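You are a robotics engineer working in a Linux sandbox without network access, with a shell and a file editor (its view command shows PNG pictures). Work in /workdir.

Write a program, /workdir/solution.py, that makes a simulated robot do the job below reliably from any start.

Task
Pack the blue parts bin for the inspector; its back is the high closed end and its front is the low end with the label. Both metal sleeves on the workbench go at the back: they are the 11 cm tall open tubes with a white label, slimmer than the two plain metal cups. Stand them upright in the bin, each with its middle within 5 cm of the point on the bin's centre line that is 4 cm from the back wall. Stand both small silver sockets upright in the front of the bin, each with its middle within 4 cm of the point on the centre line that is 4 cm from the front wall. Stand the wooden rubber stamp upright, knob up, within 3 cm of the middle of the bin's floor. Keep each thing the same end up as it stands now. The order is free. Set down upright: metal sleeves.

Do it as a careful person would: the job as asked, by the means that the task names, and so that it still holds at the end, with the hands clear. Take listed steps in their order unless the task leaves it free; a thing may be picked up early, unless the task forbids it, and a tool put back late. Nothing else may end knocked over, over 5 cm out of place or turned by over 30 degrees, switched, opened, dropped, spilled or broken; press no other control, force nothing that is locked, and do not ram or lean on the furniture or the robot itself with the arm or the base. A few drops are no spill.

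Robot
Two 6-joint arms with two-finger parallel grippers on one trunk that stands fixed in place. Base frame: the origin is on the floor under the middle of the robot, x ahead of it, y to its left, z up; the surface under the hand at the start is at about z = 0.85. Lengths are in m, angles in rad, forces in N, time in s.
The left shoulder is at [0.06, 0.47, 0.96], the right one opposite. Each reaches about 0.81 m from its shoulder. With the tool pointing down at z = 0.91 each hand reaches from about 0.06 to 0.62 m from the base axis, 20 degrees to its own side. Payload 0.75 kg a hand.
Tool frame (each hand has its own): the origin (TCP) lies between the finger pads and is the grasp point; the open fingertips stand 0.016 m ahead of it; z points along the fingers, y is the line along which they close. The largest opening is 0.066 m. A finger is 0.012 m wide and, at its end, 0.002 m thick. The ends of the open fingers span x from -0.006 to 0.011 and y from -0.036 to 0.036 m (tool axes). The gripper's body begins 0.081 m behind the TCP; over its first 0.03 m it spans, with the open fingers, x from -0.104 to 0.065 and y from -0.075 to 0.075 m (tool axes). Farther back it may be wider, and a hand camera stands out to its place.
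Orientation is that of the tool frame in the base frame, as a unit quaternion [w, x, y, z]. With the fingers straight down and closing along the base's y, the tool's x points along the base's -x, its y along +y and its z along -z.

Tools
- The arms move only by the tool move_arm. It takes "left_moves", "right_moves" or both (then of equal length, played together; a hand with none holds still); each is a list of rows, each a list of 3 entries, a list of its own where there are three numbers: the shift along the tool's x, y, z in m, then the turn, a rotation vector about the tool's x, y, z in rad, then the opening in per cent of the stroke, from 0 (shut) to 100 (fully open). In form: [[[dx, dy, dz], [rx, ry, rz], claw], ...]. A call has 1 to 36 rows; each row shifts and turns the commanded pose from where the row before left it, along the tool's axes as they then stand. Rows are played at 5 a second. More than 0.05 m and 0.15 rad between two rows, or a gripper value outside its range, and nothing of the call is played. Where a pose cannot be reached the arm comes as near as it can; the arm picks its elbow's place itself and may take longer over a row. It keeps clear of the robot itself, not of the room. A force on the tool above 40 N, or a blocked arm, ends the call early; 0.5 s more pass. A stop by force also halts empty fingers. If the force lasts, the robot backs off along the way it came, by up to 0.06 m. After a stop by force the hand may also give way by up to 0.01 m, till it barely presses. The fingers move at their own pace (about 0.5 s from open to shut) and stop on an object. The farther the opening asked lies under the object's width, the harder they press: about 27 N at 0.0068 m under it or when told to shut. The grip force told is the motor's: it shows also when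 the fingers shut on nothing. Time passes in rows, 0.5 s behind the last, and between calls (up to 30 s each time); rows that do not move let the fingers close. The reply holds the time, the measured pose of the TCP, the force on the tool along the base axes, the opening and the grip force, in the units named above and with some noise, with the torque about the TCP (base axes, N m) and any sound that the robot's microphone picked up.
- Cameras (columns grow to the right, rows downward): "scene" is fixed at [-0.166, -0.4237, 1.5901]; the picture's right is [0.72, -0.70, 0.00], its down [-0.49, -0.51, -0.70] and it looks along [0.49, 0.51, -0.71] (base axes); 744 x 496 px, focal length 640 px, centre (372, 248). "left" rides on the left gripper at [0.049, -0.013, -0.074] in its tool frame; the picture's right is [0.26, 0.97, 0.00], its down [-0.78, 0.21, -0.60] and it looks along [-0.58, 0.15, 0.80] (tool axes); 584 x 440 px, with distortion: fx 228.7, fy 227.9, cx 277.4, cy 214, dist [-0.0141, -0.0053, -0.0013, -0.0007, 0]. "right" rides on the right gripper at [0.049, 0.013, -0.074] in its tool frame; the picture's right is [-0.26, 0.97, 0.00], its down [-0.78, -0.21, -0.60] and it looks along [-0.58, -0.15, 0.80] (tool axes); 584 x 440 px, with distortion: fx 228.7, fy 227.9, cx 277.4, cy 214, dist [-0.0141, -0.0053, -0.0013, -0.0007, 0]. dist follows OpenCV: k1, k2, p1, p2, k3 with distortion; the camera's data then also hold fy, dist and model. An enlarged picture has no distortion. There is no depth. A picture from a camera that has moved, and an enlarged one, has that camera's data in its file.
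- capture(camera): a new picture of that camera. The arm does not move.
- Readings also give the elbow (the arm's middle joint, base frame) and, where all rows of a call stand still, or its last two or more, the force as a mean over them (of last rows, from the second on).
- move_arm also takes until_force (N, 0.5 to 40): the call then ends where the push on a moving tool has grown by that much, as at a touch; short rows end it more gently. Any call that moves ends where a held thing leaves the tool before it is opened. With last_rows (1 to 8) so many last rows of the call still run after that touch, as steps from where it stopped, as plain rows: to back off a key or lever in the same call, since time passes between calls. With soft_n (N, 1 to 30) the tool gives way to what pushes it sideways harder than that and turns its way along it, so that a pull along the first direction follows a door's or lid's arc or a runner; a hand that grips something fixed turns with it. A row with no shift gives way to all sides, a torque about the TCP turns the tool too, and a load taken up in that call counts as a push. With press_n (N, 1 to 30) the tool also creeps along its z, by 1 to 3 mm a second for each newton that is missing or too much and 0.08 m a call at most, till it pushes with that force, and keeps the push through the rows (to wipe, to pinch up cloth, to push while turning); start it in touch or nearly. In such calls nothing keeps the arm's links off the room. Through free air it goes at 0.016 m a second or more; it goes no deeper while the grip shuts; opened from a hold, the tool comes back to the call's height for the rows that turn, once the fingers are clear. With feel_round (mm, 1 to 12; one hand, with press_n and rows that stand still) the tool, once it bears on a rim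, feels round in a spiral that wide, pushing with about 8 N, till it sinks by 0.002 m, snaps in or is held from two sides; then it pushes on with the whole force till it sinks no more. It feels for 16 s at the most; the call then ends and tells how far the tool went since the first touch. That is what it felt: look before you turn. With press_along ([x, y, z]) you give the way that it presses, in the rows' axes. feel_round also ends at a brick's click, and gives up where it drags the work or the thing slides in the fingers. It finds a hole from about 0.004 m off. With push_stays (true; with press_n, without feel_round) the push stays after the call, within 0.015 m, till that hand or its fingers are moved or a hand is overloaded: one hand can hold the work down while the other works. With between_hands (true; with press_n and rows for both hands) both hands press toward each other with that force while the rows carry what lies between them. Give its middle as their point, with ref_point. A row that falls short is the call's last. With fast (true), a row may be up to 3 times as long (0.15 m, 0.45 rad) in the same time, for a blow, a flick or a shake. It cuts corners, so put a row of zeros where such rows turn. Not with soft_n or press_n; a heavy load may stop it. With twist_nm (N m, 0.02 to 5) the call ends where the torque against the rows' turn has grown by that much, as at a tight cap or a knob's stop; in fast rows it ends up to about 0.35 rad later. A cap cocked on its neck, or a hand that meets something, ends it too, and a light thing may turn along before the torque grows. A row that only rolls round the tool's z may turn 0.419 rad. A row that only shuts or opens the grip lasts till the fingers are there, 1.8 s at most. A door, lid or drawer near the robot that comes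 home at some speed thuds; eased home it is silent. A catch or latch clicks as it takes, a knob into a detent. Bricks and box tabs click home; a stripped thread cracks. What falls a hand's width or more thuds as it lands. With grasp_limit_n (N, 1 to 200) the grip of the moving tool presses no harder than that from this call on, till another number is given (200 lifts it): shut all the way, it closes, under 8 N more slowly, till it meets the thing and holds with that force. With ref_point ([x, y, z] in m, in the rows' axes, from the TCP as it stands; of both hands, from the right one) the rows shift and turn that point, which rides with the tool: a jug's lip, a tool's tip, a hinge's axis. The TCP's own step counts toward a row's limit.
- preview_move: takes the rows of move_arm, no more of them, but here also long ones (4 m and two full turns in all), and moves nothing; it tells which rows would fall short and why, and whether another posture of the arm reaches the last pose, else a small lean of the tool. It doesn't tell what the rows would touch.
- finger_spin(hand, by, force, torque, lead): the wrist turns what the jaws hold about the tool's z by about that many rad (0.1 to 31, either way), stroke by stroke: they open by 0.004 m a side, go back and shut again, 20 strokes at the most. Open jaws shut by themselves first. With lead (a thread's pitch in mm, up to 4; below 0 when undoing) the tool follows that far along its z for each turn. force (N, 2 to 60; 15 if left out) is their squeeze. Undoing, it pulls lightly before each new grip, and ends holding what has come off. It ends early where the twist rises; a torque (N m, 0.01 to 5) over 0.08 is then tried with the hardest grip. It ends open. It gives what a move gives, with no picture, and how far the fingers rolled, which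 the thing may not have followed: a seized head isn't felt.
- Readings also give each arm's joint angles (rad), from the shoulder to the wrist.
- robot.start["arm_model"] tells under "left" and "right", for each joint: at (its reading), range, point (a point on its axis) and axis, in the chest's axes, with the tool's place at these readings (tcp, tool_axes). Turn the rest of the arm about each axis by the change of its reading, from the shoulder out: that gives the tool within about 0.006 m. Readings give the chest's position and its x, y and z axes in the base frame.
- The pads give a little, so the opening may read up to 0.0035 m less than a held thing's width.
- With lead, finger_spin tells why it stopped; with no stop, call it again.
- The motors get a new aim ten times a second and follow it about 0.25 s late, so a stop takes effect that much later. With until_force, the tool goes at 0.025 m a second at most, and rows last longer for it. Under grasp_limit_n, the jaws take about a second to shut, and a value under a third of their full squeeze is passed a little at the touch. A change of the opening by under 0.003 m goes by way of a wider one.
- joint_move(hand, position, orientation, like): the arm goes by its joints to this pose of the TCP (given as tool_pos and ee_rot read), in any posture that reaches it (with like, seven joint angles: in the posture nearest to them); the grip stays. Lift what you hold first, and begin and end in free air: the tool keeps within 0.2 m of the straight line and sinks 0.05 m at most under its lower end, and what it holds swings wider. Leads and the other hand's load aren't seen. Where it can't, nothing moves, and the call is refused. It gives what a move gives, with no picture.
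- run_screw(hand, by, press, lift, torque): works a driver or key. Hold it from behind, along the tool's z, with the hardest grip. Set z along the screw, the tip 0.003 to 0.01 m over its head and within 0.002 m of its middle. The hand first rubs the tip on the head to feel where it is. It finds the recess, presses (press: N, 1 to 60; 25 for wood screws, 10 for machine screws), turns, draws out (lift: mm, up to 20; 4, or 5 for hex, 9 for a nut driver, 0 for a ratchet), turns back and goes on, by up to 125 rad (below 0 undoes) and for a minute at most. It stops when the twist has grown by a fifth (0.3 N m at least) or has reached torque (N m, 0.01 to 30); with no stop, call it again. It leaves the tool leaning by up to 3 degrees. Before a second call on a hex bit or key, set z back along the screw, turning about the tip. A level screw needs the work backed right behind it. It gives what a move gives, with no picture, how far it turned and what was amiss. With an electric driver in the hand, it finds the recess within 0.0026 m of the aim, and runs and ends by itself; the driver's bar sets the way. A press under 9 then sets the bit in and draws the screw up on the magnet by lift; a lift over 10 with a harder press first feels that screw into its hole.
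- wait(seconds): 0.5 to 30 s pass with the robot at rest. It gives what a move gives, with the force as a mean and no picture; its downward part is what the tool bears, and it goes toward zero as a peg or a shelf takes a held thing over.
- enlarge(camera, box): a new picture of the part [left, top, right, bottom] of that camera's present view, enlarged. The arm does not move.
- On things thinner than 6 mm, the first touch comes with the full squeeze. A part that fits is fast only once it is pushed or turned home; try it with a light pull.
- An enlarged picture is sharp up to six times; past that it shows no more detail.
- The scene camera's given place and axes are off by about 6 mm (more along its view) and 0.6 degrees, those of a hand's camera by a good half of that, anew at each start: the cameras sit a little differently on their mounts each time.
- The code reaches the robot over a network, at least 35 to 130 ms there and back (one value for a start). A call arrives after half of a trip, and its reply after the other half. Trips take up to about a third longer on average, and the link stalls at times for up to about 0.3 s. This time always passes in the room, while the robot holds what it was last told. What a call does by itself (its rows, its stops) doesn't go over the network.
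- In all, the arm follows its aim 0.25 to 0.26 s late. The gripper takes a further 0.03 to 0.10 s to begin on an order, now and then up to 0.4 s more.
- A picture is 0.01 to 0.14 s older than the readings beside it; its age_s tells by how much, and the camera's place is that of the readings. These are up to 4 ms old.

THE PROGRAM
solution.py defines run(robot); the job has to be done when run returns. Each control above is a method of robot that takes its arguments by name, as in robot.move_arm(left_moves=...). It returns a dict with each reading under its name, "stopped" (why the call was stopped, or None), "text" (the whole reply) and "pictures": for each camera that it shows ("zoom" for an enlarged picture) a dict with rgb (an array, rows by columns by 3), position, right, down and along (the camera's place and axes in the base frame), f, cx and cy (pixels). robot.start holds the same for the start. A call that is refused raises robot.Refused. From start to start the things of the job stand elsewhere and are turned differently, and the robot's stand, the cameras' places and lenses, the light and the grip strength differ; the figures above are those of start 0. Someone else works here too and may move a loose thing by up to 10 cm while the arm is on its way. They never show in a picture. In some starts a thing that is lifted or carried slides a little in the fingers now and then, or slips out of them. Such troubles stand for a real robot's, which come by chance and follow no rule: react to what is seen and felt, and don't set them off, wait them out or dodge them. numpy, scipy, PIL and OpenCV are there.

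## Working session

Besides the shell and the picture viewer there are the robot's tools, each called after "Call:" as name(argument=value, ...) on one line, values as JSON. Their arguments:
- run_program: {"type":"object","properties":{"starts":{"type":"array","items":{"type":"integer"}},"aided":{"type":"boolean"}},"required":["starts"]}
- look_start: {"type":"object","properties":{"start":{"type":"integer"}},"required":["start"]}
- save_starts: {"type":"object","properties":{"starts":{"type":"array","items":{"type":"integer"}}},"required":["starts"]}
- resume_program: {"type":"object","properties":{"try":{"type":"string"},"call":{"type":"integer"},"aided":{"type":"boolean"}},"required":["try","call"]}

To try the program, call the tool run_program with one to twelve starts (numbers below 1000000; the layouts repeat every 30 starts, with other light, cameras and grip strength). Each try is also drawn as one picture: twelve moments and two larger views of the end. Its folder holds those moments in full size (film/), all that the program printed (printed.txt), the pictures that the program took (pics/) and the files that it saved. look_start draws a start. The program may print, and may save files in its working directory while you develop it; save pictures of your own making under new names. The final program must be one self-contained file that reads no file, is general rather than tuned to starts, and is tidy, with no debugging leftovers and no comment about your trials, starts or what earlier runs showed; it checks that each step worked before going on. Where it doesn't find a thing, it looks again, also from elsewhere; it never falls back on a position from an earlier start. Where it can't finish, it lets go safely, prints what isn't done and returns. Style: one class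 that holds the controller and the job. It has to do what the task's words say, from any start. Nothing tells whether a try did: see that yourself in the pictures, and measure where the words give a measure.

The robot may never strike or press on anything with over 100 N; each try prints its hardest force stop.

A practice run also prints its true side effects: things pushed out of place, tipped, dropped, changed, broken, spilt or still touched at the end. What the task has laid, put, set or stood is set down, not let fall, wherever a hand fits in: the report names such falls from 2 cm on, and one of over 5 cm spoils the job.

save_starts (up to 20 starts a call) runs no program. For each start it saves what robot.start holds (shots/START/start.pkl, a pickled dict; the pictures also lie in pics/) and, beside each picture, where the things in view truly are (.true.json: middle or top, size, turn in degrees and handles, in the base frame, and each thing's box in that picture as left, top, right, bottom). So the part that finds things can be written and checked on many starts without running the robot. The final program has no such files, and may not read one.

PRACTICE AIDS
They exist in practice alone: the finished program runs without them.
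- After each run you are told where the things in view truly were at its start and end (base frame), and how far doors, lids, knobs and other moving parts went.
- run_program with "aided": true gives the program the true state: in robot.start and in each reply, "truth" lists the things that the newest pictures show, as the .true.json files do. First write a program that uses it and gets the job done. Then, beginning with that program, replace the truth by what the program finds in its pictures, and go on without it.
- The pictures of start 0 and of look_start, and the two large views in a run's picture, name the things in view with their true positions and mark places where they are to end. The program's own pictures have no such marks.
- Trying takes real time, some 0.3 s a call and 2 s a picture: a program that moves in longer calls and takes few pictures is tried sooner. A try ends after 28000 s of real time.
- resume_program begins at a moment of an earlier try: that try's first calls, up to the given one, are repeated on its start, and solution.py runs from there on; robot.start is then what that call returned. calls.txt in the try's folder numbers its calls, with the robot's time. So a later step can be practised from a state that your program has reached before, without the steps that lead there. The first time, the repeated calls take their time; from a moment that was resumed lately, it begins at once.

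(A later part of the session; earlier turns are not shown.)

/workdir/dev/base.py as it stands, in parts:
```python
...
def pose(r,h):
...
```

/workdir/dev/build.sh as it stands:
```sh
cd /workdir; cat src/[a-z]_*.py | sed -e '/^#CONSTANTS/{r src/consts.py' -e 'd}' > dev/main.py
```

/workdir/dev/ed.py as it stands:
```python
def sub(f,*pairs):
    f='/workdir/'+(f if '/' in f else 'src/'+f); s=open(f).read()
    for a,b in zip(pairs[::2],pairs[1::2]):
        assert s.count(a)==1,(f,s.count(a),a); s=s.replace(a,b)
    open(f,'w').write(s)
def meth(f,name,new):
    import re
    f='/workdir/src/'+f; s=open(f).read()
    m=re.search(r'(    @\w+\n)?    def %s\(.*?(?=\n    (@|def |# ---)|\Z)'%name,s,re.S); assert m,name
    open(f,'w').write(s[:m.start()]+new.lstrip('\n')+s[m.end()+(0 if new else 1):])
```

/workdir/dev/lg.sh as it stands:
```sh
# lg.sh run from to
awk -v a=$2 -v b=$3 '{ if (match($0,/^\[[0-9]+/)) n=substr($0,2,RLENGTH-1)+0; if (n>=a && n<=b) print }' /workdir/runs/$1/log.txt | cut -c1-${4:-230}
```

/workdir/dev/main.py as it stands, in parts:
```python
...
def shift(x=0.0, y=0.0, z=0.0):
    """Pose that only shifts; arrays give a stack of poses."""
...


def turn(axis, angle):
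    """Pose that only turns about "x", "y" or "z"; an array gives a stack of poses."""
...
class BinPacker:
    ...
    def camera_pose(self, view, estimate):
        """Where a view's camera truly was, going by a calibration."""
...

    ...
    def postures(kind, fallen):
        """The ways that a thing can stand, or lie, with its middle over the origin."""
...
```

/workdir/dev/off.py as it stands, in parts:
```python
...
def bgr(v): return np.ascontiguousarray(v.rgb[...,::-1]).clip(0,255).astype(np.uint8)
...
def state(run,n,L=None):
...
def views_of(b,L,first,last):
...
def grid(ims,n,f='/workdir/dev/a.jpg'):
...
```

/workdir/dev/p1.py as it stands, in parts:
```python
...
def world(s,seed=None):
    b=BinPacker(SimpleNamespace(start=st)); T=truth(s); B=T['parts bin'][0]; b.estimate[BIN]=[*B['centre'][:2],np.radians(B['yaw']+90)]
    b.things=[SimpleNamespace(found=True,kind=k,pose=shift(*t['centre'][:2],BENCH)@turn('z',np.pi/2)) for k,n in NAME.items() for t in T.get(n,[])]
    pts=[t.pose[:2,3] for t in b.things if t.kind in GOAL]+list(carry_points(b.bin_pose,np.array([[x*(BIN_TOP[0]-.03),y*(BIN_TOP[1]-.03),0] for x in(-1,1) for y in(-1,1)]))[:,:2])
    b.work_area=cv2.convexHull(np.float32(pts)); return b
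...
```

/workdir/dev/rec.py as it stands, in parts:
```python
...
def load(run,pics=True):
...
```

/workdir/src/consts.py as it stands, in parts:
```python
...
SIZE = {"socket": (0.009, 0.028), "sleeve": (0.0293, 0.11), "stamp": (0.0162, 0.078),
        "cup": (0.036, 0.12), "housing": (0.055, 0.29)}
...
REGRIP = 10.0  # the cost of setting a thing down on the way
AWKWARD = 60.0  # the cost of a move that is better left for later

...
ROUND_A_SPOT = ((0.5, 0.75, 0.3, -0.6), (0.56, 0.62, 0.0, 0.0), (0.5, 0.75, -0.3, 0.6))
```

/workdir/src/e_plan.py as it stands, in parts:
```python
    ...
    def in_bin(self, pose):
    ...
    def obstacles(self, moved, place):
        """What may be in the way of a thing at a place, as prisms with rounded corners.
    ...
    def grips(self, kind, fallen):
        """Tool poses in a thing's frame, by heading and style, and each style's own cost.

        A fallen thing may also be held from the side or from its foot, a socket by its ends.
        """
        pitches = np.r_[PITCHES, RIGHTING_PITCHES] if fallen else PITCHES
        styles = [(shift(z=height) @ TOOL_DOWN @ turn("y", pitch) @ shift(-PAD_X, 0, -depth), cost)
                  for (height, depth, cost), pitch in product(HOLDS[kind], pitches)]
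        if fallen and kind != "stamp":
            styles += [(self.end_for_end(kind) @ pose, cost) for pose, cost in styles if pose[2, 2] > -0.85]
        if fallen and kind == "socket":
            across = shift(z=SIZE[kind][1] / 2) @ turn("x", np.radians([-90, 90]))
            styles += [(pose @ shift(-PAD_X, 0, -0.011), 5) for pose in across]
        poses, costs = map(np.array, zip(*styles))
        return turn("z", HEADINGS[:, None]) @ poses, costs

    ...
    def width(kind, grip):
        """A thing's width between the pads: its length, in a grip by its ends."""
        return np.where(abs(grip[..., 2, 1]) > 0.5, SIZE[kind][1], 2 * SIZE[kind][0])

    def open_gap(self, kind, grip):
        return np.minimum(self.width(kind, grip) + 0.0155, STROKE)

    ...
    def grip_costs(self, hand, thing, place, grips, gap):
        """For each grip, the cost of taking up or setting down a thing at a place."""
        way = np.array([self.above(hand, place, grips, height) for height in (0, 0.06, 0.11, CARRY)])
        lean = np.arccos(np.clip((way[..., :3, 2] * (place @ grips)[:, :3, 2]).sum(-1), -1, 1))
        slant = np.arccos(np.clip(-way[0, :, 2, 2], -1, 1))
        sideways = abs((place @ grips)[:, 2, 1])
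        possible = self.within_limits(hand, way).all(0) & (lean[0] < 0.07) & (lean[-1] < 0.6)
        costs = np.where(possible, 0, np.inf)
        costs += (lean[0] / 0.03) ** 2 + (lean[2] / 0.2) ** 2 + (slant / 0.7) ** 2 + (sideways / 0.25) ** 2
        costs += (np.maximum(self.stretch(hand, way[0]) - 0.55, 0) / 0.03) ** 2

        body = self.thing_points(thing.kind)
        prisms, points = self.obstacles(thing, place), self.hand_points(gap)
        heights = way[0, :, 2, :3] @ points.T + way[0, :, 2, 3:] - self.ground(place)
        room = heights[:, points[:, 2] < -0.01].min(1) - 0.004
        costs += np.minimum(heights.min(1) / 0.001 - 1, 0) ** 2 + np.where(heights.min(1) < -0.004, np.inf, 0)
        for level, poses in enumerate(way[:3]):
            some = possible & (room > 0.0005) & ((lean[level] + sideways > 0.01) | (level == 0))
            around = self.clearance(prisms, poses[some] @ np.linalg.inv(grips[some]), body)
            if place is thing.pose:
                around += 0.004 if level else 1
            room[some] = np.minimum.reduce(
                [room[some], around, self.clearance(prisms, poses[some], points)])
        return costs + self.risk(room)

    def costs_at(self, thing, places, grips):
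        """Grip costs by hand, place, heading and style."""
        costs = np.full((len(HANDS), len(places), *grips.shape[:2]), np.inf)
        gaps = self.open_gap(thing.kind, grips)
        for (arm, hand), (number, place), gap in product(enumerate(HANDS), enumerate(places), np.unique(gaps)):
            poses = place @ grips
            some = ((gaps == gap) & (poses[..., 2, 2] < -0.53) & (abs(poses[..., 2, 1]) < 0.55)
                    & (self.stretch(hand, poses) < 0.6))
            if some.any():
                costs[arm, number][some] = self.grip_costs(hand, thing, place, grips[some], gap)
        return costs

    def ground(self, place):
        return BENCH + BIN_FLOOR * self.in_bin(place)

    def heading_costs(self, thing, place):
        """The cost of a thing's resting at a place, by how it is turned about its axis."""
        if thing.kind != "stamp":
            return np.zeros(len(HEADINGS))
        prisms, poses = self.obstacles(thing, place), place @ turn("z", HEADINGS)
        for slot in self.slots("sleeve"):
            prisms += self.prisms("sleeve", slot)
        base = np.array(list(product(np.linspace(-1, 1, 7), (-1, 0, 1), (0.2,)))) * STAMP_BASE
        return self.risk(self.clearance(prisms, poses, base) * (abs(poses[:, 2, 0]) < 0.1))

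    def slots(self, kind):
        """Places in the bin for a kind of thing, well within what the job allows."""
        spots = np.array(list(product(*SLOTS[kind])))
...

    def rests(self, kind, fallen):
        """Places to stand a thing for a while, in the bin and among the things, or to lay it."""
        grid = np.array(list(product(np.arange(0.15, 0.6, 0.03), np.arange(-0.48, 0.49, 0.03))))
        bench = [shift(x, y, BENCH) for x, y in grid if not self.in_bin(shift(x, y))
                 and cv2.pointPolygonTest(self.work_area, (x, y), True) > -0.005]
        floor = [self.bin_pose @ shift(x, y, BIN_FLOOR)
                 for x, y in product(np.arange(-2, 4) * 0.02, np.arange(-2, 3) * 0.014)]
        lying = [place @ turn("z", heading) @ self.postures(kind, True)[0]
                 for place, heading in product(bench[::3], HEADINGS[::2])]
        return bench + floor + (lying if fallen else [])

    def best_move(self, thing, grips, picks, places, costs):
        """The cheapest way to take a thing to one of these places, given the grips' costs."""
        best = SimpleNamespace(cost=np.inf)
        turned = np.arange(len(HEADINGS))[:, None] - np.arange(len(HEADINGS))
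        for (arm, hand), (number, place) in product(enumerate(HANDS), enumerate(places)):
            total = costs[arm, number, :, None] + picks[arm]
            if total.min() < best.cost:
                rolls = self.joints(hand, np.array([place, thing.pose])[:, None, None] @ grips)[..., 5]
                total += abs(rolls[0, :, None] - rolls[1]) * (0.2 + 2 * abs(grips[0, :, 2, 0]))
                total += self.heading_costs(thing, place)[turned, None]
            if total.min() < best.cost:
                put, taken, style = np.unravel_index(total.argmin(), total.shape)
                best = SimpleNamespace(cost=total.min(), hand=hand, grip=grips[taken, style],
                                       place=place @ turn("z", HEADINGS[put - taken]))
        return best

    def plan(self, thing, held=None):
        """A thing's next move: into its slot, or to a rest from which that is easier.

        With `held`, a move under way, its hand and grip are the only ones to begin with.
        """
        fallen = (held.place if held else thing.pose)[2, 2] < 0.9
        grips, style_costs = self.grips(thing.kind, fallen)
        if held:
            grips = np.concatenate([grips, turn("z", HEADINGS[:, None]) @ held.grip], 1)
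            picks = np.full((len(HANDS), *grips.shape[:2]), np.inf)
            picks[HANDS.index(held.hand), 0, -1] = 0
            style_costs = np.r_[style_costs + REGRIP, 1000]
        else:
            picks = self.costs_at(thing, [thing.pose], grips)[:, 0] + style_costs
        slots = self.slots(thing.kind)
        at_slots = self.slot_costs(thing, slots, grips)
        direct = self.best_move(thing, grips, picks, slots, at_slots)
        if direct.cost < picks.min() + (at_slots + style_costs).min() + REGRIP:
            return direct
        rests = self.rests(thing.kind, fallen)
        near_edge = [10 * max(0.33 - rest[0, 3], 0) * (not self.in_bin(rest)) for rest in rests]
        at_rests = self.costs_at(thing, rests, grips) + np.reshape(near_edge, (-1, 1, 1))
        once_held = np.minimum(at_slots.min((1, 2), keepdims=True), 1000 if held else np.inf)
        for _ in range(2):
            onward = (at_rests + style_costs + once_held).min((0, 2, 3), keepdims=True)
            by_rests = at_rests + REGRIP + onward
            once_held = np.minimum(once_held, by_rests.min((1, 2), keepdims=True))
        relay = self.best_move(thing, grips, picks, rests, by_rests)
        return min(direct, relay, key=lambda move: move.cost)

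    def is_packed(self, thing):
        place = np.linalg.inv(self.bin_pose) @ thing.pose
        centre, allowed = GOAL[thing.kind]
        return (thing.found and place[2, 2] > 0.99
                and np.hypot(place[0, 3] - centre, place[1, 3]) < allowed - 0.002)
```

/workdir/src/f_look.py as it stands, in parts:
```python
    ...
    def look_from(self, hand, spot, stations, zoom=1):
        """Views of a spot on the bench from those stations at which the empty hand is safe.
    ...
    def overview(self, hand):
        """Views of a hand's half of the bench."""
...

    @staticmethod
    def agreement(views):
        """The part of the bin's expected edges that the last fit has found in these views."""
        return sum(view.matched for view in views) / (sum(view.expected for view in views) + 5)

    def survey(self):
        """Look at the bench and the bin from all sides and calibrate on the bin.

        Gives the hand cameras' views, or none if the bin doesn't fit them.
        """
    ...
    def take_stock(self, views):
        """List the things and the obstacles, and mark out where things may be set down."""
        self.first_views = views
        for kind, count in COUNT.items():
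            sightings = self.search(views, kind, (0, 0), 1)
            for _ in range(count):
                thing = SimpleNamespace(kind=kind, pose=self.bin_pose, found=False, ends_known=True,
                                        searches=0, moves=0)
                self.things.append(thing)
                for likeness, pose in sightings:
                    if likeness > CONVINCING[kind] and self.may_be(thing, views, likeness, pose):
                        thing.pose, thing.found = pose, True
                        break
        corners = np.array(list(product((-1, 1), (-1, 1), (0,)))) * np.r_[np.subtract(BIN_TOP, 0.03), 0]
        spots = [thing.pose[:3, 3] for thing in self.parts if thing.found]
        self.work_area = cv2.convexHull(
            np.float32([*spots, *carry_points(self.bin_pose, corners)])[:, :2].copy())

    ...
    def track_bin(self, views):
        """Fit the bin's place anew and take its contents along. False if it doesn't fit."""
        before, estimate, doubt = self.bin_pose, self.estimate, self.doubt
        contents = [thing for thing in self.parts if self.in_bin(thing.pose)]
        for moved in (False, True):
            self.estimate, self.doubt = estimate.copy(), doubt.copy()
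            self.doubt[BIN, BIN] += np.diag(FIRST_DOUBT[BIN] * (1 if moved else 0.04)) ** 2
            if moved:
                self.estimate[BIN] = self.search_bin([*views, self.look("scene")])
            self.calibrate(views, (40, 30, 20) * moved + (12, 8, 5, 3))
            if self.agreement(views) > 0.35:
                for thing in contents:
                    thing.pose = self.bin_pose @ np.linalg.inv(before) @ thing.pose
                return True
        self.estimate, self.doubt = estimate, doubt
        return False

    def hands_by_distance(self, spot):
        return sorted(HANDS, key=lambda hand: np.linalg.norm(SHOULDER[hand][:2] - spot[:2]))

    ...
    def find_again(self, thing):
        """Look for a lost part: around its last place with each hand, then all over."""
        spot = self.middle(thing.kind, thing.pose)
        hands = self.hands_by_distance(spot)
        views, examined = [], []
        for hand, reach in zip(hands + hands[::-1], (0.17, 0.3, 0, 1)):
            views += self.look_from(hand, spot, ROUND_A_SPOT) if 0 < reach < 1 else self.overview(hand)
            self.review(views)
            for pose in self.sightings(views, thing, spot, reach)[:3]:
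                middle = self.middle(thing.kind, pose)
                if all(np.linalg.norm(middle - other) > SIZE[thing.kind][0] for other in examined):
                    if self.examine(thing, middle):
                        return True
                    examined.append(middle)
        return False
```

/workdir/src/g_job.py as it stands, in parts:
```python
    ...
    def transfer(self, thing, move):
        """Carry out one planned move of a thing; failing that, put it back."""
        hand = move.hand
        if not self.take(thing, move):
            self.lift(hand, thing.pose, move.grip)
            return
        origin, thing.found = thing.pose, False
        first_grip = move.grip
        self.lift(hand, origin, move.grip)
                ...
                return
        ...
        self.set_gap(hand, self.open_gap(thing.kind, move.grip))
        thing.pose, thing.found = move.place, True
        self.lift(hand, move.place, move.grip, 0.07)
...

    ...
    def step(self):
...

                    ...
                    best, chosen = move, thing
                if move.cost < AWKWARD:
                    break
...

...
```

```bash
cd /workdir/dev && python - <<'EOF'
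from ed import *
sub('e_plan.py','''            across = shift(z=SIZE[kind][1] / 2) @ turn("x", np.radians([-90, 90]))
            styles += [(pose @ shift(-PAD_X, 0, -0.011), 5) for pose in across]
''','''            from_above = shift(z=SIZE[kind][1] / 2) @ turn("x", np.pi / 2)
            styles += [(from_above @ turn("z", skew) @ turn("y", pitch) @ shift(-PAD_X, 0, -0.011),
                        5 + 15 * abs(np.sin(2 * skew)))
                       for skew, pitch in product(HEADINGS, PITCHES[2:-2:2]) if abs(np.cos(skew)) > 0.1]
''','from its foot, a socket by its ends.','from its foot, a socket also askew.',
'''        costs = np.where(possible, 0, np.inf)
''','''        possible &= abs(place[2, 2] * grips[:, 2, 1]) < 0.25
        costs = np.where(possible, 0, np.inf)
''',
'''        """A thing's width between the pads: its length, in a grip by its ends."""
        return np.where(abs(grip[..., 2, 1]) > 0.5, SIZE[kind][1], 2 * SIZE[kind][0])
''','''        """How wide a thing is between the pads; a socket held askew, at the most."""
        radius, height = SIZE[kind]
        return np.hypot(2 * radius, height * (kind == "socket") * (abs(grip[..., 2, 1]) > 0.25))
''','np.minimum(self.width(kind, grip) + 0.0155, STROKE)','np.minimum(0.6 * self.width(kind, grip) + 0.8 * SIZE[kind][0] + 0.0153, STROKE)',
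'''            if some.any():
                costs[arm, number][some] = self.grip_costs(hand, thing, place, grips[some], gap)
        return costs
''','''            if some.any():
                costs[arm, number][some] = self.grip_costs(hand, thing, place, grips[some], gap)
                if place is not thing.pose:
                    costs[arm, number][some] += self.heading_costs(thing, place).min()
        return costs
''',
'''                total += self.heading_costs(thing, place)[turned, None]
''','''                by_heading = self.heading_costs(thing, place)
                total += by_heading[turned, None] - by_heading.min()
''',
'''        """The cost of a thing's resting at a place, by how it is turned about its axis."""
        if thing.kind != "stamp":
            return np.zeros(len(HEADINGS))
        prisms, poses = self.obstacles(thing, place), place @ turn("z", HEADINGS)
''','''        """The cost of a thing's resting at a place, by how it is turned about its axis.

        One whose ends are in doubt stays on the bench, the side that it lay on toward the robot.
        """
        poses = place @ turn("z", HEADINGS)
        if not thing.ends_known:
            return 10 * (1 - poses[:, 0, 1]) + (np.inf if self.in_bin(place) else 0)
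        if thing.kind != "stamp":
            return np.zeros(len(HEADINGS))
        prisms = self.obstacles(thing, place)
''',
'''        if direct.cost < picks.min() + (at_slots + style_costs).min() + REGRIP:
''','''        if direct.cost < picks.min() + (at_slots + style_costs).min() + REGRIP * max(thing.moves - 1, 1):
''')
EOF
grep -n "ends_known" ../src/*.py
```

```text
../src/e_plan.py:175:        if not thing.ends_known:
../src/f_look.py:60:                thing = SimpleNamespace(kind=kind, pose=self.bin_pose, found=False, ends_known=True,
../src/f_look.py:176:        thing.ends_known = marked or (thing.ends_known and pose[2, 2] > 0.9)
../src/g_job.py:167:        if not thing.ends_known:
```

```bash
cd /workdir/dev && python - <<'EOF'
from ed import *
meth('e_plan.py','width','''
    @staticmethod
    def askew(kind, grip):
        """Whether a grip is by a socket's ends or corners, which serves only to lay it down."""
        return (kind == "socket") & (abs(grip[..., 2, 1]) > 0.25)

    def width(self, kind, grip):
        return np.where(self.askew(kind, grip), SIZE[kind][1], 2 * SIZE[kind][0])
''')
sub('e_plan.py','0.6 * self.width(kind, grip) + 0.8 * SIZE[kind][0] + 0.0153','self.width(kind, grip) + 0.0155',
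'''        possible &= abs(place[2, 2] * grips[:, 2, 1]) < 0.25
''','''        possible &= ~self.askew(thing.kind, grips) | (abs(place[2, 2]) < 0.5)
''',
'''        One whose ends are in doubt stays on the bench, the side that it lay on toward the robot.
''','''        One whose ends are in doubt is to show the robot the side that it lay on.
''',' + (np.inf if self.in_bin(place) else 0)','',
'''        direct = self.best_move(thing, grips, picks, slots, at_slots)
''','''        direct = self.best_move(thing, grips, picks, slots if thing.ends_known else [], at_slots)
''','thing.moves - 1, 1','thing.moves - 4, 1','self.rests(thing.kind, fallen)','self.rests(thing, fallen)',
'def rests(self, kind, fallen)','def rests(self, thing, fallen)','@ self.postures(kind, True)[0]','@ self.postures(thing.kind, True)[0]',
'return bench + floor + (lying if fallen else [])','return bench + (floor if thing.ends_known else []) + (lying if fallen else [])',
'''        return (thing.found and place[2, 2] > 0.99
''','''        return (thing.found and thing.set_down and place[2, 2] > 0.99
''')
sub('f_look.py','marked or (thing.ends_known and pose[2, 2] > 0.9)','marked or pose[2, 2] > 0.9','searches=0, moves=0','set_down=False, searches=0, moves=0',
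'''            views += self.look_from(hand, spot, ROUND_A_SPOT) if 0 < reach < 1 else self.overview(hand)
''','''            more = self.look_from(hand, spot, ROUND_A_SPOT) if 0 < reach < 1 else self.overview(hand)
            self.track_bin(more)
            views += more
''')
sub('g_job.py','origin, thing.found = thing.pose, False','origin, thing.found, thing.set_down = thing.pose, False, False',
'thing.pose, thing.found = move.place, True','thing.pose, thing.found, thing.set_down = move.place, True, True',
'if move.cost < AWKWARD:','if move.cost < (np.inf if self.in_bin(thing.pose) else AWKWARD):')
sub('consts.py','AWKWARD = 60.0','AWKWARD = 80.0')
sub('dev/p1.py','SimpleNamespace(found=True,','SimpleNamespace(found=True,set_down=True,ends_known=True,moves=0,')
EOF
cd ..; sh dev/build.sh; time python dev/p2.py socket bin,lie 0,30,2
```

```text
 0 socket bin R 57 s7>20 up0(288,-293) R 23 s50>40 up1(300,-300) R 4 s14>14 up1  t22
 2 socket bin R 40 s24>9 up0(312,-337) R 22 s50>40 up1(300,-330) R 1 s9>9 up1  t24
 4 socket bin R 52 s20>20 up0(314,-270) R 22 s35>55 up1(330,-300) R 1 s9>9 up1  t27
 6 socket bin FAIL  t6
 8 socket bin FAIL  t14
10 socket bin FAIL  t13
12 socket bin R 78 s9>7 up0(312,-233) R 41 s20>20 up0(284,60) R 23 s55>35 up1(300,-210) R 2 s14>14 up1  t26
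14 socket bin R 95 s20>20 up0(277,132) L 36 s0>0 up0(282,127) R 23 s55>35 up1(300,-300) R 2 s14>14 up1  t31
16 socket bin R 69 s15>30 up0(344,150) L 25 s50>40 up1(270,90) L 2 s14>14 up1  t23
18 socket bin R 48 s8>8 up0(286,-240) R 23 s35>55 up1(330,-240) R 1 s9>9 up1  t25
20 socket bin FAIL  t13
22 socket bin R 123 s15>15 up0(323,48) L 37 s6>6 up0(323,138) L 22 s50>40 up1(300,30) R 5 s14>14 up1  t33
24 socket bin R 35 s15>15 up0(360,-256) R 23 s50>40 up1(300,-360) R 1 s4>4 up1  t17
26 socket bin R 43 s0>0 up0(344,-30) L 20 s50>40 up1(330,-90) R 4 s14>14 up1  t23
28 socket bin R 49 s9>9 up0(300,-316) R 22 s50>40 up1(300,-330) R 1 s9>9 up1  t21
 0 socket lie R 37 s25>25 up0(288,-293) R 23 s50>40 up1(300,-300) R 4 s14>14 up1  t23
 2 socket lie R 24 s40>50 up1(300,-360) R 1 s9>9 up1  t14
 4 socket lie R 34 s0>0 up0(314,-270) R 22 s35>55 up1(330,-300) R 1 s9>9 up1  t29
 6 socket lie R 62 s0>0 up0(344,0) R 21 s50>40 up1(450,-270) R 2 s14>14 up1  t15
 8 socket lie R 37 s5>5 up0(282,-247) R 22 s50>40 up1(270,-240) R 1 s9>9 up1  t29
10 socket lie R 21 s50>40 up1(420,-180) R 4 s14>14 up1  t15
12 socket lie R 108 s7>9 up0(312,-233) R 41 s20>20 up0(284,60) R 23 s55>35 up1(300,-210) R 2 s14>14 up1  t26
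14 socket lie L 40 s24>6 up0(314,90) R 23 s55>35 up1(300,-300) R 2 s14>14 up1  t22
16 socket lie R 57 s35>35 up0(344,150) L 25 s50>40 up1(270,90) L 2 s14>14 up1  t22
18 socket lie R 23 s40>50 up1(360,-240) R 1 s4>4 up1  t14
20 socket lie R 22 s35>55 up1(360,-360) R 2 s9>9 up1  t13
22 socket lie R 41 s24>36 up0(330,46) L 22 s35>55 up1(300,30) R 5 s14>14 up1  t22
24 socket lie FAIL  t8
26 socket lie R 20 s50>40 up1(360,0) R 1 s9>9 up1  t12
28 socket lie R 36 s9>9 up0(312,-337) R 22 s50>40 up1(300,-330) R 1 s9>9 up1  t18
real	5m8.208s
user	9m47.392s
sys	0m4.494s
```

```bash
cd /workdir/dev && python - <<'EOF'
from ed import *
sub('f_look.py','''            self.track_bin(more)
''','''            if self.in_bin(thing.pose):
                self.track_bin(more)
''','''        self.estimate, self.doubt = estimate, doubt
        return False
''','''        self.estimate, self.doubt = estimate, doubt
        for view in views:
            view.pose = self.camera_pose(view, estimate)
        return False
''')
EOF
cd ..; sh dev/build.sh; python dev/p1.py 0 1 4 7 17 18; python dev/p2.py sleeve,stamp lie 0,30,10
```

```text
 0 |so R 15 p-9 |so R 2 p-4 |st L 9 p22* |sl R 10 p-35* |sl R 5 p0*  t5
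 1 |so L 3 p-14 |so R 1 p-4 |st L 3 p13 |sl L 7 p-35* |sl R 5 p13*  t3
 4 |so R 14 p-20(330,-300) R 1 p-4 |so R 1 p-9 |st L 14 p-4(270,30) R 2 p0 |sl R 6 p22* |sl R 5 p13*  t9
 7 |so L 20 p-14(20,-28) R 1 p-9 |so R 3 p-14 |st L 5 p13 |sl L 6 p0* |sl R 5 p-27*  t5
17 |so R 18 p-45(360,-300) R 3 p-9 |so R 2 p0 |st L 27 p0(360,180) R 22 p55(360,-330) R 2 p7 |sl L 10 p-20** |sl R 7 p-27*  t9
18 |so L 25 p-14(20,28) R 2 p-9 |so R 1 p-4 |st L 9 p22* |sl L 7 p35* |sl R 5 p13*  t6
 0 sleeve lie R 31 s15>0 up0(252,-327) R 22 s35>55 up1(360,-240) R 5 s0>0 up1  t16
10 sleeve lie R 18 s55>35 up1(360,-270) R 5 s13>13 up1  t10
20 sleeve lie R 18 s35>55 up1(420,-240) R 5 s0>0 up1  t12
 0 stamp lie L 61 s20>20 up0(334,140) R 30 s50>40 up1(300,-300) R 3 s13>13 up1  t12
10 stamp lie FAIL  t7
20 stamp lie L 30 s35>55 up1(300,30) R 2 s3>3 up1  t7
```

Call:
run_program(starts=[3,68,61,69,73,84,76,91,72,78,85,80], aided=true)

```text
start 3: the program ran to its end; ended at 841 s after 537 calls; force stops 0; side effects: none; picture: runs/019_start3/film.png
truly, at the start (base frame, m): socket middle [0.326, 0.043, 0.864], turned 97.0 degrees; parts bin top [0.42, -0.1, 0.854], turned -90.0 degrees; socket middle [0.327, -0.393, 0.864], turned 121.0 degrees; rubber stamp middle [0.298, 0.122, 0.889], turned -90.0 degrees; metal sleeve middle [0.417, 0.025, 0.905], turned 94.0 degrees; metal sleeve middle [0.493, -0.31, 0.905], turned -3.0 degrees; parts bin middle [0.42, -0.1, 0.912], turned -90.0 degrees; scouring pad middle [0.595, -0.255, 0.855]; filter housing middle [0.655, 0.165, 0.995], turned -86.0 degrees
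truly, at the end (base frame, m): socket middle [0.355, -0.095, 0.868], turned 32.0 degrees; parts bin top [0.42, -0.1, 0.854], turned -90.0 degrees; socket middle [0.362, -0.117, 0.868], turned 148.0 degrees; rubber stamp middle [0.409, -0.084, 0.893], turned -45.0 degrees; metal sleeve middle [0.467, -0.066, 0.909], turned 78.0 degrees; metal sleeve middle [0.466, -0.133, 0.909], turned 12.0 degrees; dust cap middle [0.62, -0.53, 0.858], turned -90.0 degrees
truly, parts that move: sander trigger turns from 0 (shut) to 6 (open) degrees: -0 at the start, -0 to -0 on the way, -0 at the end
 socket(366,-99,863) tilt90 err(-4,-1,1) T90; 156 stopped in row 3 (right hand): the held thing left the tool; the commanded ; 156  lower False -0.012 (0,1,1) [1.3, 0.6, -5.5] -1.3; 157 set_down failed socket; 174  examine False (279,-341,864)  True; 180  examine False (271,-347,859)  True; 196  examine False (248,-289,859)  True; 222  examine False (183,-64,859)  True; 256  examine False (240,652,859)  True; 263  examine False (239,633,859)  True; 263 find_again False socket(362,-330,1024) tilt90 err(38,64,160) T0; 324  in hand (2,-5,-1) 11 deg stamp(399,-89,1046) tilt9 err(-1,-3,-5) T5; 439  examine False (270,-347,859)  True; 445 find_again True socket(273,-349,859) tilt90 err(3,-2,1) T90
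The bin is packed. cpu 156

start 68: the program ran to its end; ended at 645 s after 417 calls; force stops 0; side effects: none; picture: runs/019_start68/film.png
truly, at the start (base frame, m): socket middle [0.263, 0.105, 0.864], turned -82.0 degrees; parts bin top [0.37, -0.05, 0.854], turned -90.0 degrees; socket middle [0.264, -0.264, 0.864], turned 148.0 degrees; rubber stamp middle [0.255, 0.301, 0.889], turned -90.0 degrees; metal sleeve middle [0.41, 0.209, 0.905], turned -14.0 degrees; metal sleeve middle [0.391, -0.258, 0.905], turned -13.0 degrees; parts bin middle [0.37, -0.05, 0.912], turned -90.0 degrees; scouring pad middle [0.545, -0.205, 0.855]; filter housing middle [0.605, 0.215, 0.995], turned -86.0 degrees; filter bowl middle [0.54, 0.425, 0.91], turned -90.0 degrees; dust cap middle [0.57, -0.48, 0.858], turned -90.0 degrees
truly, at the end (base frame, m): socket middle [0.309, -0.063, 0.868], turned 107.0 degrees; parts bin top [0.366, -0.051, 0.854], turned -91.0 degrees; socket middle [0.311, -0.029, 0.868], turned 149.0 degrees; rubber stamp middle [0.362, -0.054, 0.893], turned -94.0 degrees; metal sleeve middle [0.413, -0.089, 0.909], turned -31.0 degrees; metal sleeve middle [0.411, -0.015, 0.909], turned 18.0 degrees; dust cap middle [0.57, -0.48, 0.858], turned -90.0 degrees
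truly, parts that move: sander trigger turns from 0 (shut) to 6 (open) degrees: -0 at the start, -0 to -0 on the way, -0 at the end
53 lost socket(264,106,864) err(-63,9,0) T0; 53 take failed socket; 72 find_again True socket(352,96,864) err(-0,2,0) T0; 96 toppled socket 1; 123 find_again True socket(349,-93,863) tilt90 err(1,2,1) T90; 149  in hand (-3,-7,4) 35 deg socket(268,180,895) tilt60 err(-2,1,-1) T85
The bin is packed. cpu 92

start 61: the program ran to its end; ended at 521 s after 373 calls; force stops 0; side effects: none; picture: runs/019_start61/film.png
truly, at the start (base frame, m): socket middle [0.28, 0.109, 0.864], turned -162.0 degrees; parts bin top [0.359, -0.063, 0.854], turned -97.0 degrees; socket middle [0.3, -0.267, 0.864], turned 6.0 degrees; rubber stamp middle [0.327, 0.203, 0.889], turned -90.0 degrees; metal sleeve middle [0.396, 0.14, 0.905], turned 73.0 degrees; metal sleeve middle [0.376, -0.319, 0.905], turned 2.0 degrees; parts bin middle [0.359, -0.063, 0.912], turned -97.0 degrees; filter housing middle [0.605, 0.165, 0.995], turned -86.0 degrees; scouring pad middle [0.545, -0.255, 0.855]; filter bowl middle [0.54, 0.375, 0.91], turned -90.0 degrees; filter bowl middle [0.65, 0.39, 0.91], turned -90.0 degrees
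truly, at the end (base frame, m): socket middle [0.297, -0.1, 0.868], turned 173.0 degrees; parts bin top [0.355, -0.077, 0.854], turned -100.0 degrees; socket middle [0.303, -0.052, 0.868], turned 88.0 degrees; rubber stamp middle [0.339, -0.084, 0.893], turned -100.0 degrees; metal sleeve middle [0.409, -0.047, 0.909], turned -50.0 degrees; metal sleeve middle [0.394, -0.118, 0.909], turned 18.0 degrees; filter bowl middle [0.54, 0.375, 0.91], turned -90.0 degrees; sponge middle [0.54, 0.52, 0.866]; dust cap middle [0.57, -0.53, 0.858], turned -90.0 degrees; nut middle [0.592, 0.64, 0.868], turned -50.0 degrees
truly, parts that move: sander trigger turns from 0 (shut) to 6 (open) degrees: -0 at the start, -0 to -0 on the way, -0 at the end
193 laid sleeve; 208 find_again True sleeve(385,183,879) tilt90 err(-2,-1,0) T90; 231  in hand (3,18,-3) 9 deg sleeve(399,-212,1068) tilt10 err(-2,-20,1) T3; 231 lost socket(308,-90,868) err(-1,-1,0) T0; 249 lost sleeve(330,-210,905) err(12,-25,0) T0; 266 bin True (-4,-12,-37); 275 find_again True socket(303,-101,868) err(-2,-2,0) T0
The bin is packed. cpu 53

start 69: the program ran to its end; ended at 611 s after 413 calls; force stops 0; side effects: none; picture: runs/019_start69/film.png
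truly, at the start (base frame, m): socket middle [0.282, 0.037, 0.864], turned -153.0 degrees; parts bin top [0.334, -0.097, 0.854], turned 92.0 degrees; socket middle [0.279, -0.408, 0.864], turned -5.0 degrees; rubber stamp middle [0.305, 0.321, 0.889], turned -90.0 degrees; metal sleeve middle [0.318, 0.143, 0.905], turned -177.0 degrees; metal sleeve middle [0.336, -0.229, 0.905], turned 85.0 degrees; parts bin middle [0.334, -0.097, 0.912], turned 92.0 degrees; filter housing middle [0.605, 0.165, 0.995], turned -86.0 degrees; scouring pad middle [0.545, -0.255, 0.855]; filter bowl middle [0.54, 0.375, 0.91], turned -90.0 degrees
truly, at the end (base frame, m): socket middle [0.391, -0.111, 0.868], turned -85.0 degrees; parts bin top [0.334, -0.097, 0.854], turned 92.0 degrees; socket middle [0.39, -0.078, 0.868], turned 17.0 degrees; rubber stamp middle [0.344, -0.109, 0.893], turned -87.0 degrees; metal sleeve middle [0.293, -0.136, 0.909], turned 155.0 degrees; metal sleeve middle [0.292, -0.063, 0.909], turned 105.0 degrees; dust cap middle [0.57, -0.53, 0.858], turned -90.0 degrees
truly, parts that move: sander trigger turns from 0 (shut) to 6 (open) degrees: -0 at the start, -0 to -0 on the way, -0 at the end
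62 toppled socket 0; 79 find_again True socket(312,87,859) tilt90 err(-1,0,0) T90; 225 toppled socket 1; 241 find_again True socket(376,-84,868) err(-0,0,0) T0
The bin is packed. cpu 81

start 73: the program ran to its end; ended at 668 s after 445 calls; force stops 0; side effects: none; picture: runs/019_start73/film.png
truly, at the start (base frame, m): socket middle [0.298, 0.033, 0.864], turned -75.0 degrees; parts bin top [0.334, -0.085, 0.854], turned 86.0 degrees; socket middle [0.299, -0.333, 0.864], turned 70.0 degrees; rubber stamp middle [0.387, 0.327, 0.889], turned -90.0 degrees; metal sleeve middle [0.435, 0.097, 0.905], turned 176.0 degrees; metal sleeve middle [0.428, -0.235, 0.905], turned 164.0 degrees; parts bin middle [0.334, -0.085, 0.912], turned 86.0 degrees; filter housing middle [0.605, 0.165, 0.995], turned -86.0 degrees; scouring pad middle [0.545, -0.255, 0.855]; filter bowl middle [0.54, 0.375, 0.91], turned -90.0 degrees
truly, at the end (base frame, m): socket middle [0.395, -0.065, 0.868], turned -177.0 degrees; socket middle [0.39, -0.103, 0.868], turned 40.0 degrees; rubber stamp middle [0.343, -0.099, 0.893], turned -94.0 degrees; metal sleeve middle [0.287, -0.118, 0.909], turned 145.0 degrees; metal sleeve middle [0.292, -0.049, 0.909], turned -173.0 degrees; dust cap middle [0.57, -0.53, 0.858], turned -90.0 degrees
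truly, parts that move: sander trigger turns from 0 (shut) to 6 (open) degrees: -0 at the start, -0 to -0 on the way, -0 at the end
111 toppled socket 1; 127 find_again True socket(336,-75,863) tilt90 err(-3,1,1) T90; 253 lost socket(301,-332,864) err(-19,-31,0) T1; 253 take failed socket; 270 find_again True socket(344,-265,864) err(0,-1,0) T0
The bin is packed. cpu 92

start 84: the program ran to its end; ended at 783 s after 503 calls; force stops 0; side effects: none; picture: runs/019_start84/film.png
truly, at the start (base frame, m): socket middle [0.274, 0.026, 0.864], turned -76.0 degrees; parts bin top [0.37, -0.1, 0.854], turned -90.0 degrees; socket middle [0.268, -0.4, 0.864], turned -174.0 degrees; rubber stamp middle [0.289, 0.168, 0.889], turned -90.0 degrees; metal sleeve middle [0.352, 0.05, 0.905], turned -111.0 degrees; metal sleeve middle [0.27, -0.268, 0.905], turned -168.0 degrees; parts bin middle [0.37, -0.1, 0.912], turned -90.0 degrees; scouring pad middle [0.545, -0.255, 0.855]; filter housing middle [0.605, 0.165, 0.995], turned -86.0 degrees
truly, at the end (base frame, m): socket middle [0.315, -0.084, 0.868], turned 5.0 degrees; parts bin top [0.37, -0.1, 0.854], turned -90.0 degrees; socket middle [0.313, -0.111, 0.868], turned 145.0 degrees; rubber stamp middle [0.361, -0.107, 0.893], turned -140.0 degrees; metal sleeve middle [0.416, -0.063, 0.909], turned -126.0 degrees; metal sleeve middle [0.415, -0.132, 0.909], turned -169.0 degrees; filter bowl middle [0.54, 0.375, 0.91], turned -90.0 degrees; sponge middle [0.54, 0.52, 0.866]; dust cap middle [0.57, -0.53, 0.858], turned -90.0 degrees; nut middle [0.592, 0.64, 0.868], turned -50.0 degrees
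truly, parts that move: sander trigger turns from 0 (shut) to 6 (open) degrees: -0 at the start, -0 to -0 on the way, -0 at the end
63 toppled socket 0; 80 find_again True socket(275,29,864) err(0,1,0) T0; 189 toppled socket 1; 204 find_again True socket(325,-114,863) tilt90 err(-2,2,1) T90
The bin is packed. cpu 95

start 76: the program ran to its end; ended at 655 s after 419 calls; force stops 0; side effects: none; picture: runs/019_start76/film.png
truly, at the start (base frame, m): socket middle [0.264, 0.12, 0.864], turned 119.0 degrees; parts bin top [0.325, -0.05, 0.854], turned -93.0 degrees; socket middle [0.268, -0.252, 0.864], turned 154.0 degrees; rubber stamp middle [0.315, 0.22, 0.889], turned -90.0 degrees; metal sleeve middle [0.412, 0.201, 0.905], turned 11.0 degrees; metal sleeve middle [0.327, -0.197, 0.905], turned 87.0 degrees; parts bin middle [0.325, -0.05, 0.912], turned -93.0 degrees; filter housing middle [0.605, 0.215, 0.995], turned -86.0 degrees; scouring pad middle [0.545, -0.205, 0.855]; filter bowl middle [0.54, 0.425, 0.91], turned -90.0 degrees
truly, at the end (base frame, m): socket middle [0.27, -0.032, 0.868], turned 116.0 degrees; parts bin top [0.325, -0.05, 0.854], turned -93.0 degrees; socket middle [0.269, -0.062, 0.868], turned 33.0 degrees; rubber stamp middle [0.318, -0.062, 0.893], turned -123.0 degrees; metal sleeve middle [0.368, -0.088, 0.909], turned -91.0 degrees; metal sleeve middle [0.373, -0.016, 0.909], turned 99.0 degrees; filter bowl middle [0.54, 0.425, 0.91], turned -90.0 degrees; sponge middle [0.54, 0.57, 0.866]; dust cap middle [0.57, -0.48, 0.858], turned -90.0 degrees
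truly, parts that move: sander trigger turns from 0 (shut) to 6 (open) degrees: -0 at the start, -0 to -0 on the way, -0 at the end
171 lost sleeve(412,200,905) err(13,82,0) T0; 171 take failed sleeve; 189 find_again True sleeve(401,118,905) err(3,-0,0) T0; 218 laid sleeve; 233 find_again True sleeve(440,110,879) tilt90 err(2,-0,-1) T90
The bin is packed. cpu 79

start 91: the program ran to its end; ended at 511 s after 353 calls; force stops 0; side effects: sleeve tipped; picture: runs/019_start91/film.png
truly, at the start (base frame, m): socket middle [0.28, 0.109, 0.864], turned -162.0 degrees; parts bin top [0.359, -0.063, 0.854], turned -97.0 degrees; socket middle [0.3, -0.267, 0.864], turned 6.0 degrees; rubber stamp middle [0.327, 0.203, 0.889], turned -90.0 degrees; metal sleeve middle [0.396, 0.14, 0.905], turned 73.0 degrees; metal sleeve middle [0.376, -0.319, 0.905], turned 2.0 degrees; parts bin middle [0.359, -0.063, 0.912], turned -97.0 degrees; scouring pad middle [0.545, -0.255, 0.855]; filter housing middle [0.605, 0.165, 0.995], turned -86.0 degrees; filter bowl middle [0.54, 0.375, 0.91], turned -90.0 degrees
truly, at the end (base frame, m): socket middle [0.301, -0.088, 0.868], turned -175.0 degrees; parts bin top [0.359, -0.063, 0.854], turned -97.0 degrees; socket middle [0.307, -0.041, 0.868], turned 100.0 degrees; rubber stamp middle [0.343, -0.075, 0.893], turned -97.0 degrees; metal sleeve middle [0.409, -0.033, 0.909], turned 71.0 degrees; metal sleeve middle [0.4, -0.102, 0.909], turned 31.0 degrees; filter bowl middle [0.54, 0.375, 0.91], turned -90.0 degrees; sponge middle [0.54, 0.52, 0.866]; dust cap middle [0.57, -0.53, 0.858], turned -90.0 degrees; nut middle [0.592, 0.64, 0.868], turned -50.0 degrees
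truly, parts that move: sander trigger turns from 0 (shut) to 6 (open) degrees: -0 at the start, -0 to -0 on the way, -0 at the end
192 laid sleeve; 207 find_again True sleeve(365,158,879) tilt90 err(-3,3,0) T90
The bin is packed. cpu 48

start 72: the program ran to its end; ended at 565 s after 379 calls; force stops 0; side effects: none; picture: runs/019_start72/film.png
truly, at the start (base frame, m): socket middle [0.295, 0.005, 0.864], turned 18.0 degrees; parts bin top [0.37, -0.1, 0.854], turned -90.0 degrees; socket middle [0.294, -0.258, 0.864], turned 102.0 degrees; rubber stamp middle [0.271, 0.132, 0.889], turned -90.0 degrees; metal sleeve middle [0.359, 0.037, 0.905], turned 9.0 degrees; metal sleeve middle [0.394, -0.307, 0.905], turned -11.0 degrees; parts bin middle [0.37, -0.1, 0.912], turned -90.0 degrees; filter housing middle [0.605, 0.165, 0.995], turned -86.0 degrees; scouring pad middle [0.545, -0.255, 0.855]; filter bowl middle [0.54, 0.375, 0.91], turned -90.0 degrees
truly, at the end (base frame, m): socket middle [0.314, -0.127, 0.868], turned -33.0 degrees; parts bin top [0.37, -0.1, 0.854], turned -90.0 degrees; socket middle [0.315, -0.07, 0.868], turned 148.0 degrees; rubber stamp middle [0.355, -0.101, 0.893], turned 132.0 degrees; metal sleeve middle [0.413, -0.065, 0.909], turned -6.0 degrees; metal sleeve middle [0.416, -0.132, 0.909], turned 3.0 degrees; filter bowl middle [0.54, 0.375, 0.91], turned -90.0 degrees; sponge middle [0.54, 0.52, 0.866]; dust cap middle [0.57, -0.53, 0.858], turned -90.0 degrees
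truly, parts that move: sander trigger turns from 0 (shut) to 6 (open) degrees: -0 at the start, -0 to -0 on the way, -0 at the end
192 laid stamp; 208 find_again True stamp(303,145,865) tilt90 err(3,2,-1) T89
The bin is packed. cpu 51

start 78: the program ran to its end; ended at 629 s after 428 calls; force stops 0; side effects: none; picture: runs/019_start78/film.png
truly, at the start (base frame, m): socket middle [0.334, 0.088, 0.864], turned -162.0 degrees; parts bin top [0.371, -0.057, 0.854], turned 74.0 degrees; socket middle [0.316, -0.302, 0.864], turned 52.0 degrees; rubber stamp middle [0.299, 0.186, 0.889], turned -90.0 degrees; metal sleeve middle [0.456, 0.098, 0.905], turned -22.0 degrees; metal sleeve middle [0.466, -0.312, 0.905], turned 108.0 degrees; parts bin middle [0.371, -0.057, 0.912], turned 74.0 degrees; filter housing middle [0.655, 0.215, 0.995], turned -86.0 degrees; scouring pad middle [0.595, -0.205, 0.855]
truly, at the end (base frame, m): socket middle [0.417, -0.097, 0.868], turned 128.0 degrees; parts bin top [0.371, -0.057, 0.854], turned 74.0 degrees; socket middle [0.429, -0.057, 0.868], turned 66.0 degrees; rubber stamp middle [0.379, -0.073, 0.893], turned -105.0 degrees; metal sleeve middle [0.321, -0.08, 0.909], turned -48.0 degrees; metal sleeve middle [0.338, -0.009, 0.909], turned 149.0 degrees; dust cap middle [0.62, -0.48, 0.858], turned -90.0 degrees
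truly, parts that move: sander trigger turns from 0 (shut) to 6 (open) degrees: -0 at the start, -0 to -0 on the way, -0 at the end
69 toppled socket 1; 96 find_again True socket(370,-106,863) tilt90 err(1,0,1) T90; 195 lost socket(331,-237,864) err(-38,15,0) T0; 195 take failed socket; 214 find_again True socket(416,-271,864) err(-3,-1,0) T0
The bin is packed. cpu 82

start 85: the program ran to its end; ended at 574 s after 380 calls; force stops 0; side effects: none; picture: runs/019_start85/film.png
truly, at the start (base frame, m): socket middle [0.292, 0.017, 0.864], turned 162.0 degrees; parts bin top [0.338, -0.131, 0.854], turned -82.0 degrees; socket middle [0.308, -0.297, 0.864], turned -40.0 degrees; rubber stamp middle [0.318, 0.081, 0.889], turned -90.0 degrees; metal sleeve middle [0.402, 0.077, 0.905], turned -172.0 degrees; metal sleeve middle [0.357, -0.373, 0.905], turned -18.0 degrees; parts bin middle [0.338, -0.131, 0.912], turned -82.0 degrees; filter housing middle [0.605, 0.165, 0.995], turned -86.0 degrees; scouring pad middle [0.545, -0.255, 0.855]; dust cap middle [0.57, -0.53, 0.858], turned -90.0 degrees
truly, at the end (base frame, m): socket middle [0.281, -0.119, 0.868], turned 36.0 degrees; parts bin top [0.338, -0.131, 0.854], turned -82.0 degrees; socket middle [0.286, -0.149, 0.868], turned -27.0 degrees; rubber stamp middle [0.328, -0.12, 0.893], turned -42.0 degrees; metal sleeve middle [0.381, -0.088, 0.909], turned -163.0 degrees; metal sleeve middle [0.387, -0.156, 0.909], turned 171.0 degrees; filter bowl middle [0.54, 0.375, 0.91], turned -90.0 degrees; dust cap middle [0.57, -0.53, 0.858], turned -90.0 degrees; parts bin middle [0.338, -0.131, 0.912], turned -82.0 degrees
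truly, parts that move: sander trigger turns from 0 (shut) to 6 (open) degrees: -0 at the start, -0 to -0 on the way, -0 at the end
63 toppled socket 0; 80 find_again True socket(282,14,859) tilt90 err(0,-1,1) T90
The bin is packed. cpu 69

start 80: the program ran to its end; ended at 680 s after 439 calls; force stops 0; side effects: none; picture: runs/019_start80/film.png
truly, at the start (base frame, m): socket middle [0.302, 0.035, 0.864], turned -60.0 degrees; parts bin top [0.325, -0.111, 0.854], turned 102.0 degrees; socket middle [0.298, -0.403, 0.864], turned -86.0 degrees; rubber stamp middle [0.423, 0.208, 0.889], turned -90.0 degrees; metal sleeve middle [0.39, 0.078, 0.905], turned -75.0 degrees; metal sleeve middle [0.434, -0.387, 0.905], turned 17.0 degrees; parts bin middle [0.325, -0.111, 0.912], turned 102.0 degrees; filter housing middle [0.605, 0.115, 0.995], turned -86.0 degrees; scouring pad middle [0.545, -0.305, 0.855]; filter bowl middle [0.54, 0.325, 0.91], turned -90.0 degrees
truly, at the end (base frame, m): socket middle [0.376, -0.077, 0.868], turned 51.0 degrees; socket middle [0.383, -0.112, 0.868], turned -58.0 degrees; rubber stamp middle [0.344, -0.106, 0.893], turned -91.0 degrees; metal sleeve middle [0.288, -0.156, 0.909], turned -110.0 degrees; metal sleeve middle [0.274, -0.086, 0.909], turned 60.0 degrees; sponge middle [0.54, 0.47, 0.866]; filter bowl middle [0.54, 0.325, 0.91], turned -90.0 degrees; dust cap middle [0.57, -0.58, 0.858], turned -90.0 degrees; nut middle [0.592, 0.59, 0.868], turned -50.0 degrees; nut middle [0.592, 0.628, 0.868], turned -90.0 degrees; scouring pad middle [0.545, -0.305, 0.855]; steel parts dish middle [0.6, 0.61, 0.871], turned -90.0 degrees
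truly, parts that move: sander trigger turns from 0 (shut) to 6 (open) degrees: -0 at the start, -0 to -0 on the way, -0 at the end
62 toppled socket 0; 79 find_again True socket(339,101,864) tilt180 err(-2,1,0) T180; 85 lost sleeve(391,82,905) err(-55,-38,0) T0; 85 take failed socket; 103 find_again True sleeve(444,120,905) err(-2,0,0) T0
The bin is packed. cpu 100
```

```bash
cd /workdir; sh dev/lg.sh 019_start91 192 262 170 | grep -v "search\| lift \|lower True 0\.[01]"; echo; sh dev/lg.sh 019_start61 208 232 200 | grep -v "search\|review\|lower True 0\.[01]"
```

```text
[192 t296] ** laid sleeve
[198 t306]  review 0.52 socket(304,-85,868) err(-1,4,0) T0
[207 t318]   close sleeve(365,158,879) tilt90 err(-3,3,0) T90 0.87 0.63 0.87
[207 t318]   ends 0.00
[207 t318]  examine True (370,157,879) sleeve(365,158,879) tilt90 err(-3,3,0) T90 False
[207 t318] ** find_again True sleeve(365,158,879) tilt90 err(-3,3,0) T90
[207 t318] PLAN sleeve left cost 22.5 pitch 55 to (300,90) up 1
[209 t328]  review 
[212 t331]  review 
[215 t334]  review 0.81 sleeve(368,154,879) tilt90 err(-1,-1,0) T90
[219 t339]  lower True 0 (-1,1,-2)(0,-1,1)(0,0,1)(0,0,-1) [-0.7, 2.2, 3.0] 1.1
[220 t340]  gap 0 -> 59.5 [-0.7, 2.2, 3.0] foot -10 tilt 90
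[227 t351]  in hand (-0,-1,-1) 0 deg sleeve(304,88,1056) err(1,2,-1) T179
[227 t351]  review 
[227 t351] replan sleeve left cost 29.8 pitch 55 to (300,90) up 1
[233 t359]  in hand (-0,-0,0) 0 deg sleeve(299,91,942) err(1,2,-1) T179
[239 t366]  lower True -0.012 (0,1,-2)(1,1,-1)(-1,0,0)(0,0,1)(0,0,6)(0,-1,6) [7.0, -3.9, 14.5] 5.7
[241 t368]  gap 66 -> 66.1 [12.7, -11.1, 6.4] foot 0 tilt 180
[245 t372]  review 0.88 sleeve(298,89,905) err(-1,1,0) T180 | 0.80 socket(305,-87,868) err(0,2,0) T0
[256 t383]   close sleeve(298,89,905) err(-1,1,0) T180 0.89 0.84 0.82
[256 t383]   close sleeve(326,59,879) tilt90 err(28,-29,-26) T180 0.41 0.42
[256 t383]   ends 0.07
[256 t383]  examine True (298,89,905) sleeve(298,89,905) err(-1,1,0) T180 True
[256 t383] PLAN sleeve right cost 5.3 pitch 22 to bin(45,34) up 1
[259 t392]  review 0.85 sleeve(299,88,905) err(0,-0,0) T180 | 0.74 stamp(348,-78,893) err(2,-2,0) T0 | 0.60 socket(304,-87,868) err(-1,2,0) T0 | 0.70 socket(311,-41,868) 

[208 t305]   close sleeve(385,183,879) tilt90 err(-2,-1,0) T90 0.83 0.53 0.77
[208 t305]   ends 0.00
[208 t305]  examine True (385,183,879) sleeve(385,183,879) tilt90 err(-2,-1,0) T90 False
[208 t305] ** find_again True sleeve(385,183,879) tilt90 err(-2,-1,0) T90
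[208 t305] PLAN sleeve right cost 20.7 pitch 35 to (390,-210) up 1
[223 t330]  lower True 0 (-1,1,-1)(1,-2,-4)(0,0,1)(-1,0,-1)(0,2,4)(-1,1,0) [-2.0, -9.2, 3.8] 2.1
[224 t331]  gap 0 -> 58.1 [-2.0, -9.2, 3.8] foot -12 tilt 90
[229 t338]  lift True (-2,1,-15)(0,-2,-17)(0,-2,-9)(-1,0,-1)(0,0,-1)
[231 t342] **  in hand (3,18,-3) 9 deg sleeve(399,-212,1068) tilt10 err(-2,-20,1) T3
[231 t342] ** lost socket(308,-90,868) err(-1,-1,0) T0
[231 t342] replan sleeve right cost 26.4 pitch 44 to (330,-210) up 1
```

```bash
cd /workdir && cat > dev/t34.py <<'EOF'
from off import *
run='runs/019_start91'; L=load(run); b=state(run,256,L)
V,T=views_of(b,L,248,256); W,_=views_of(b,L,199,207)
t=min([t for t in b.parts if t.kind=='sleeve'],key=lambda t:abs(t.pose[1,3]-.09)); print(t.pose.round(2))
ims=[cv2.resize(bgr(v),(400,300)) for v in W+V if v.zoom]
grid(ims,3)
for v in V:
    if v.zoom: print((v.pose[:3,3]*1e3).round())
run='runs/019_start61'; L=load(run,False); b=state(run,208,L)
for i in (229,230):
    n,kw,r=L[i]; print(i,n,len(list(kw.values())[0]),r['right_tool_pos'],r['right_wrist_force'])
EOF
python dev/t34.py
```

```text
[[1.  0.  0.  0.3]
 [0.  1.  0.  0.1]
 [0.  0.  1.  0.8]
 [0.  0.  0.  1. ]]
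[ 279.  186. 1178.]
[ 265.  125. 1155.]
[ 203.  155. 1171.]
229 move_arm 3 [0.3773, 0.1499, 1.0354] [0.7, 3.2, -7.6]
230 move_arm 20 [0.3912, -0.2157, 1.1002] [-20.0, -8.5, -11.4]
```

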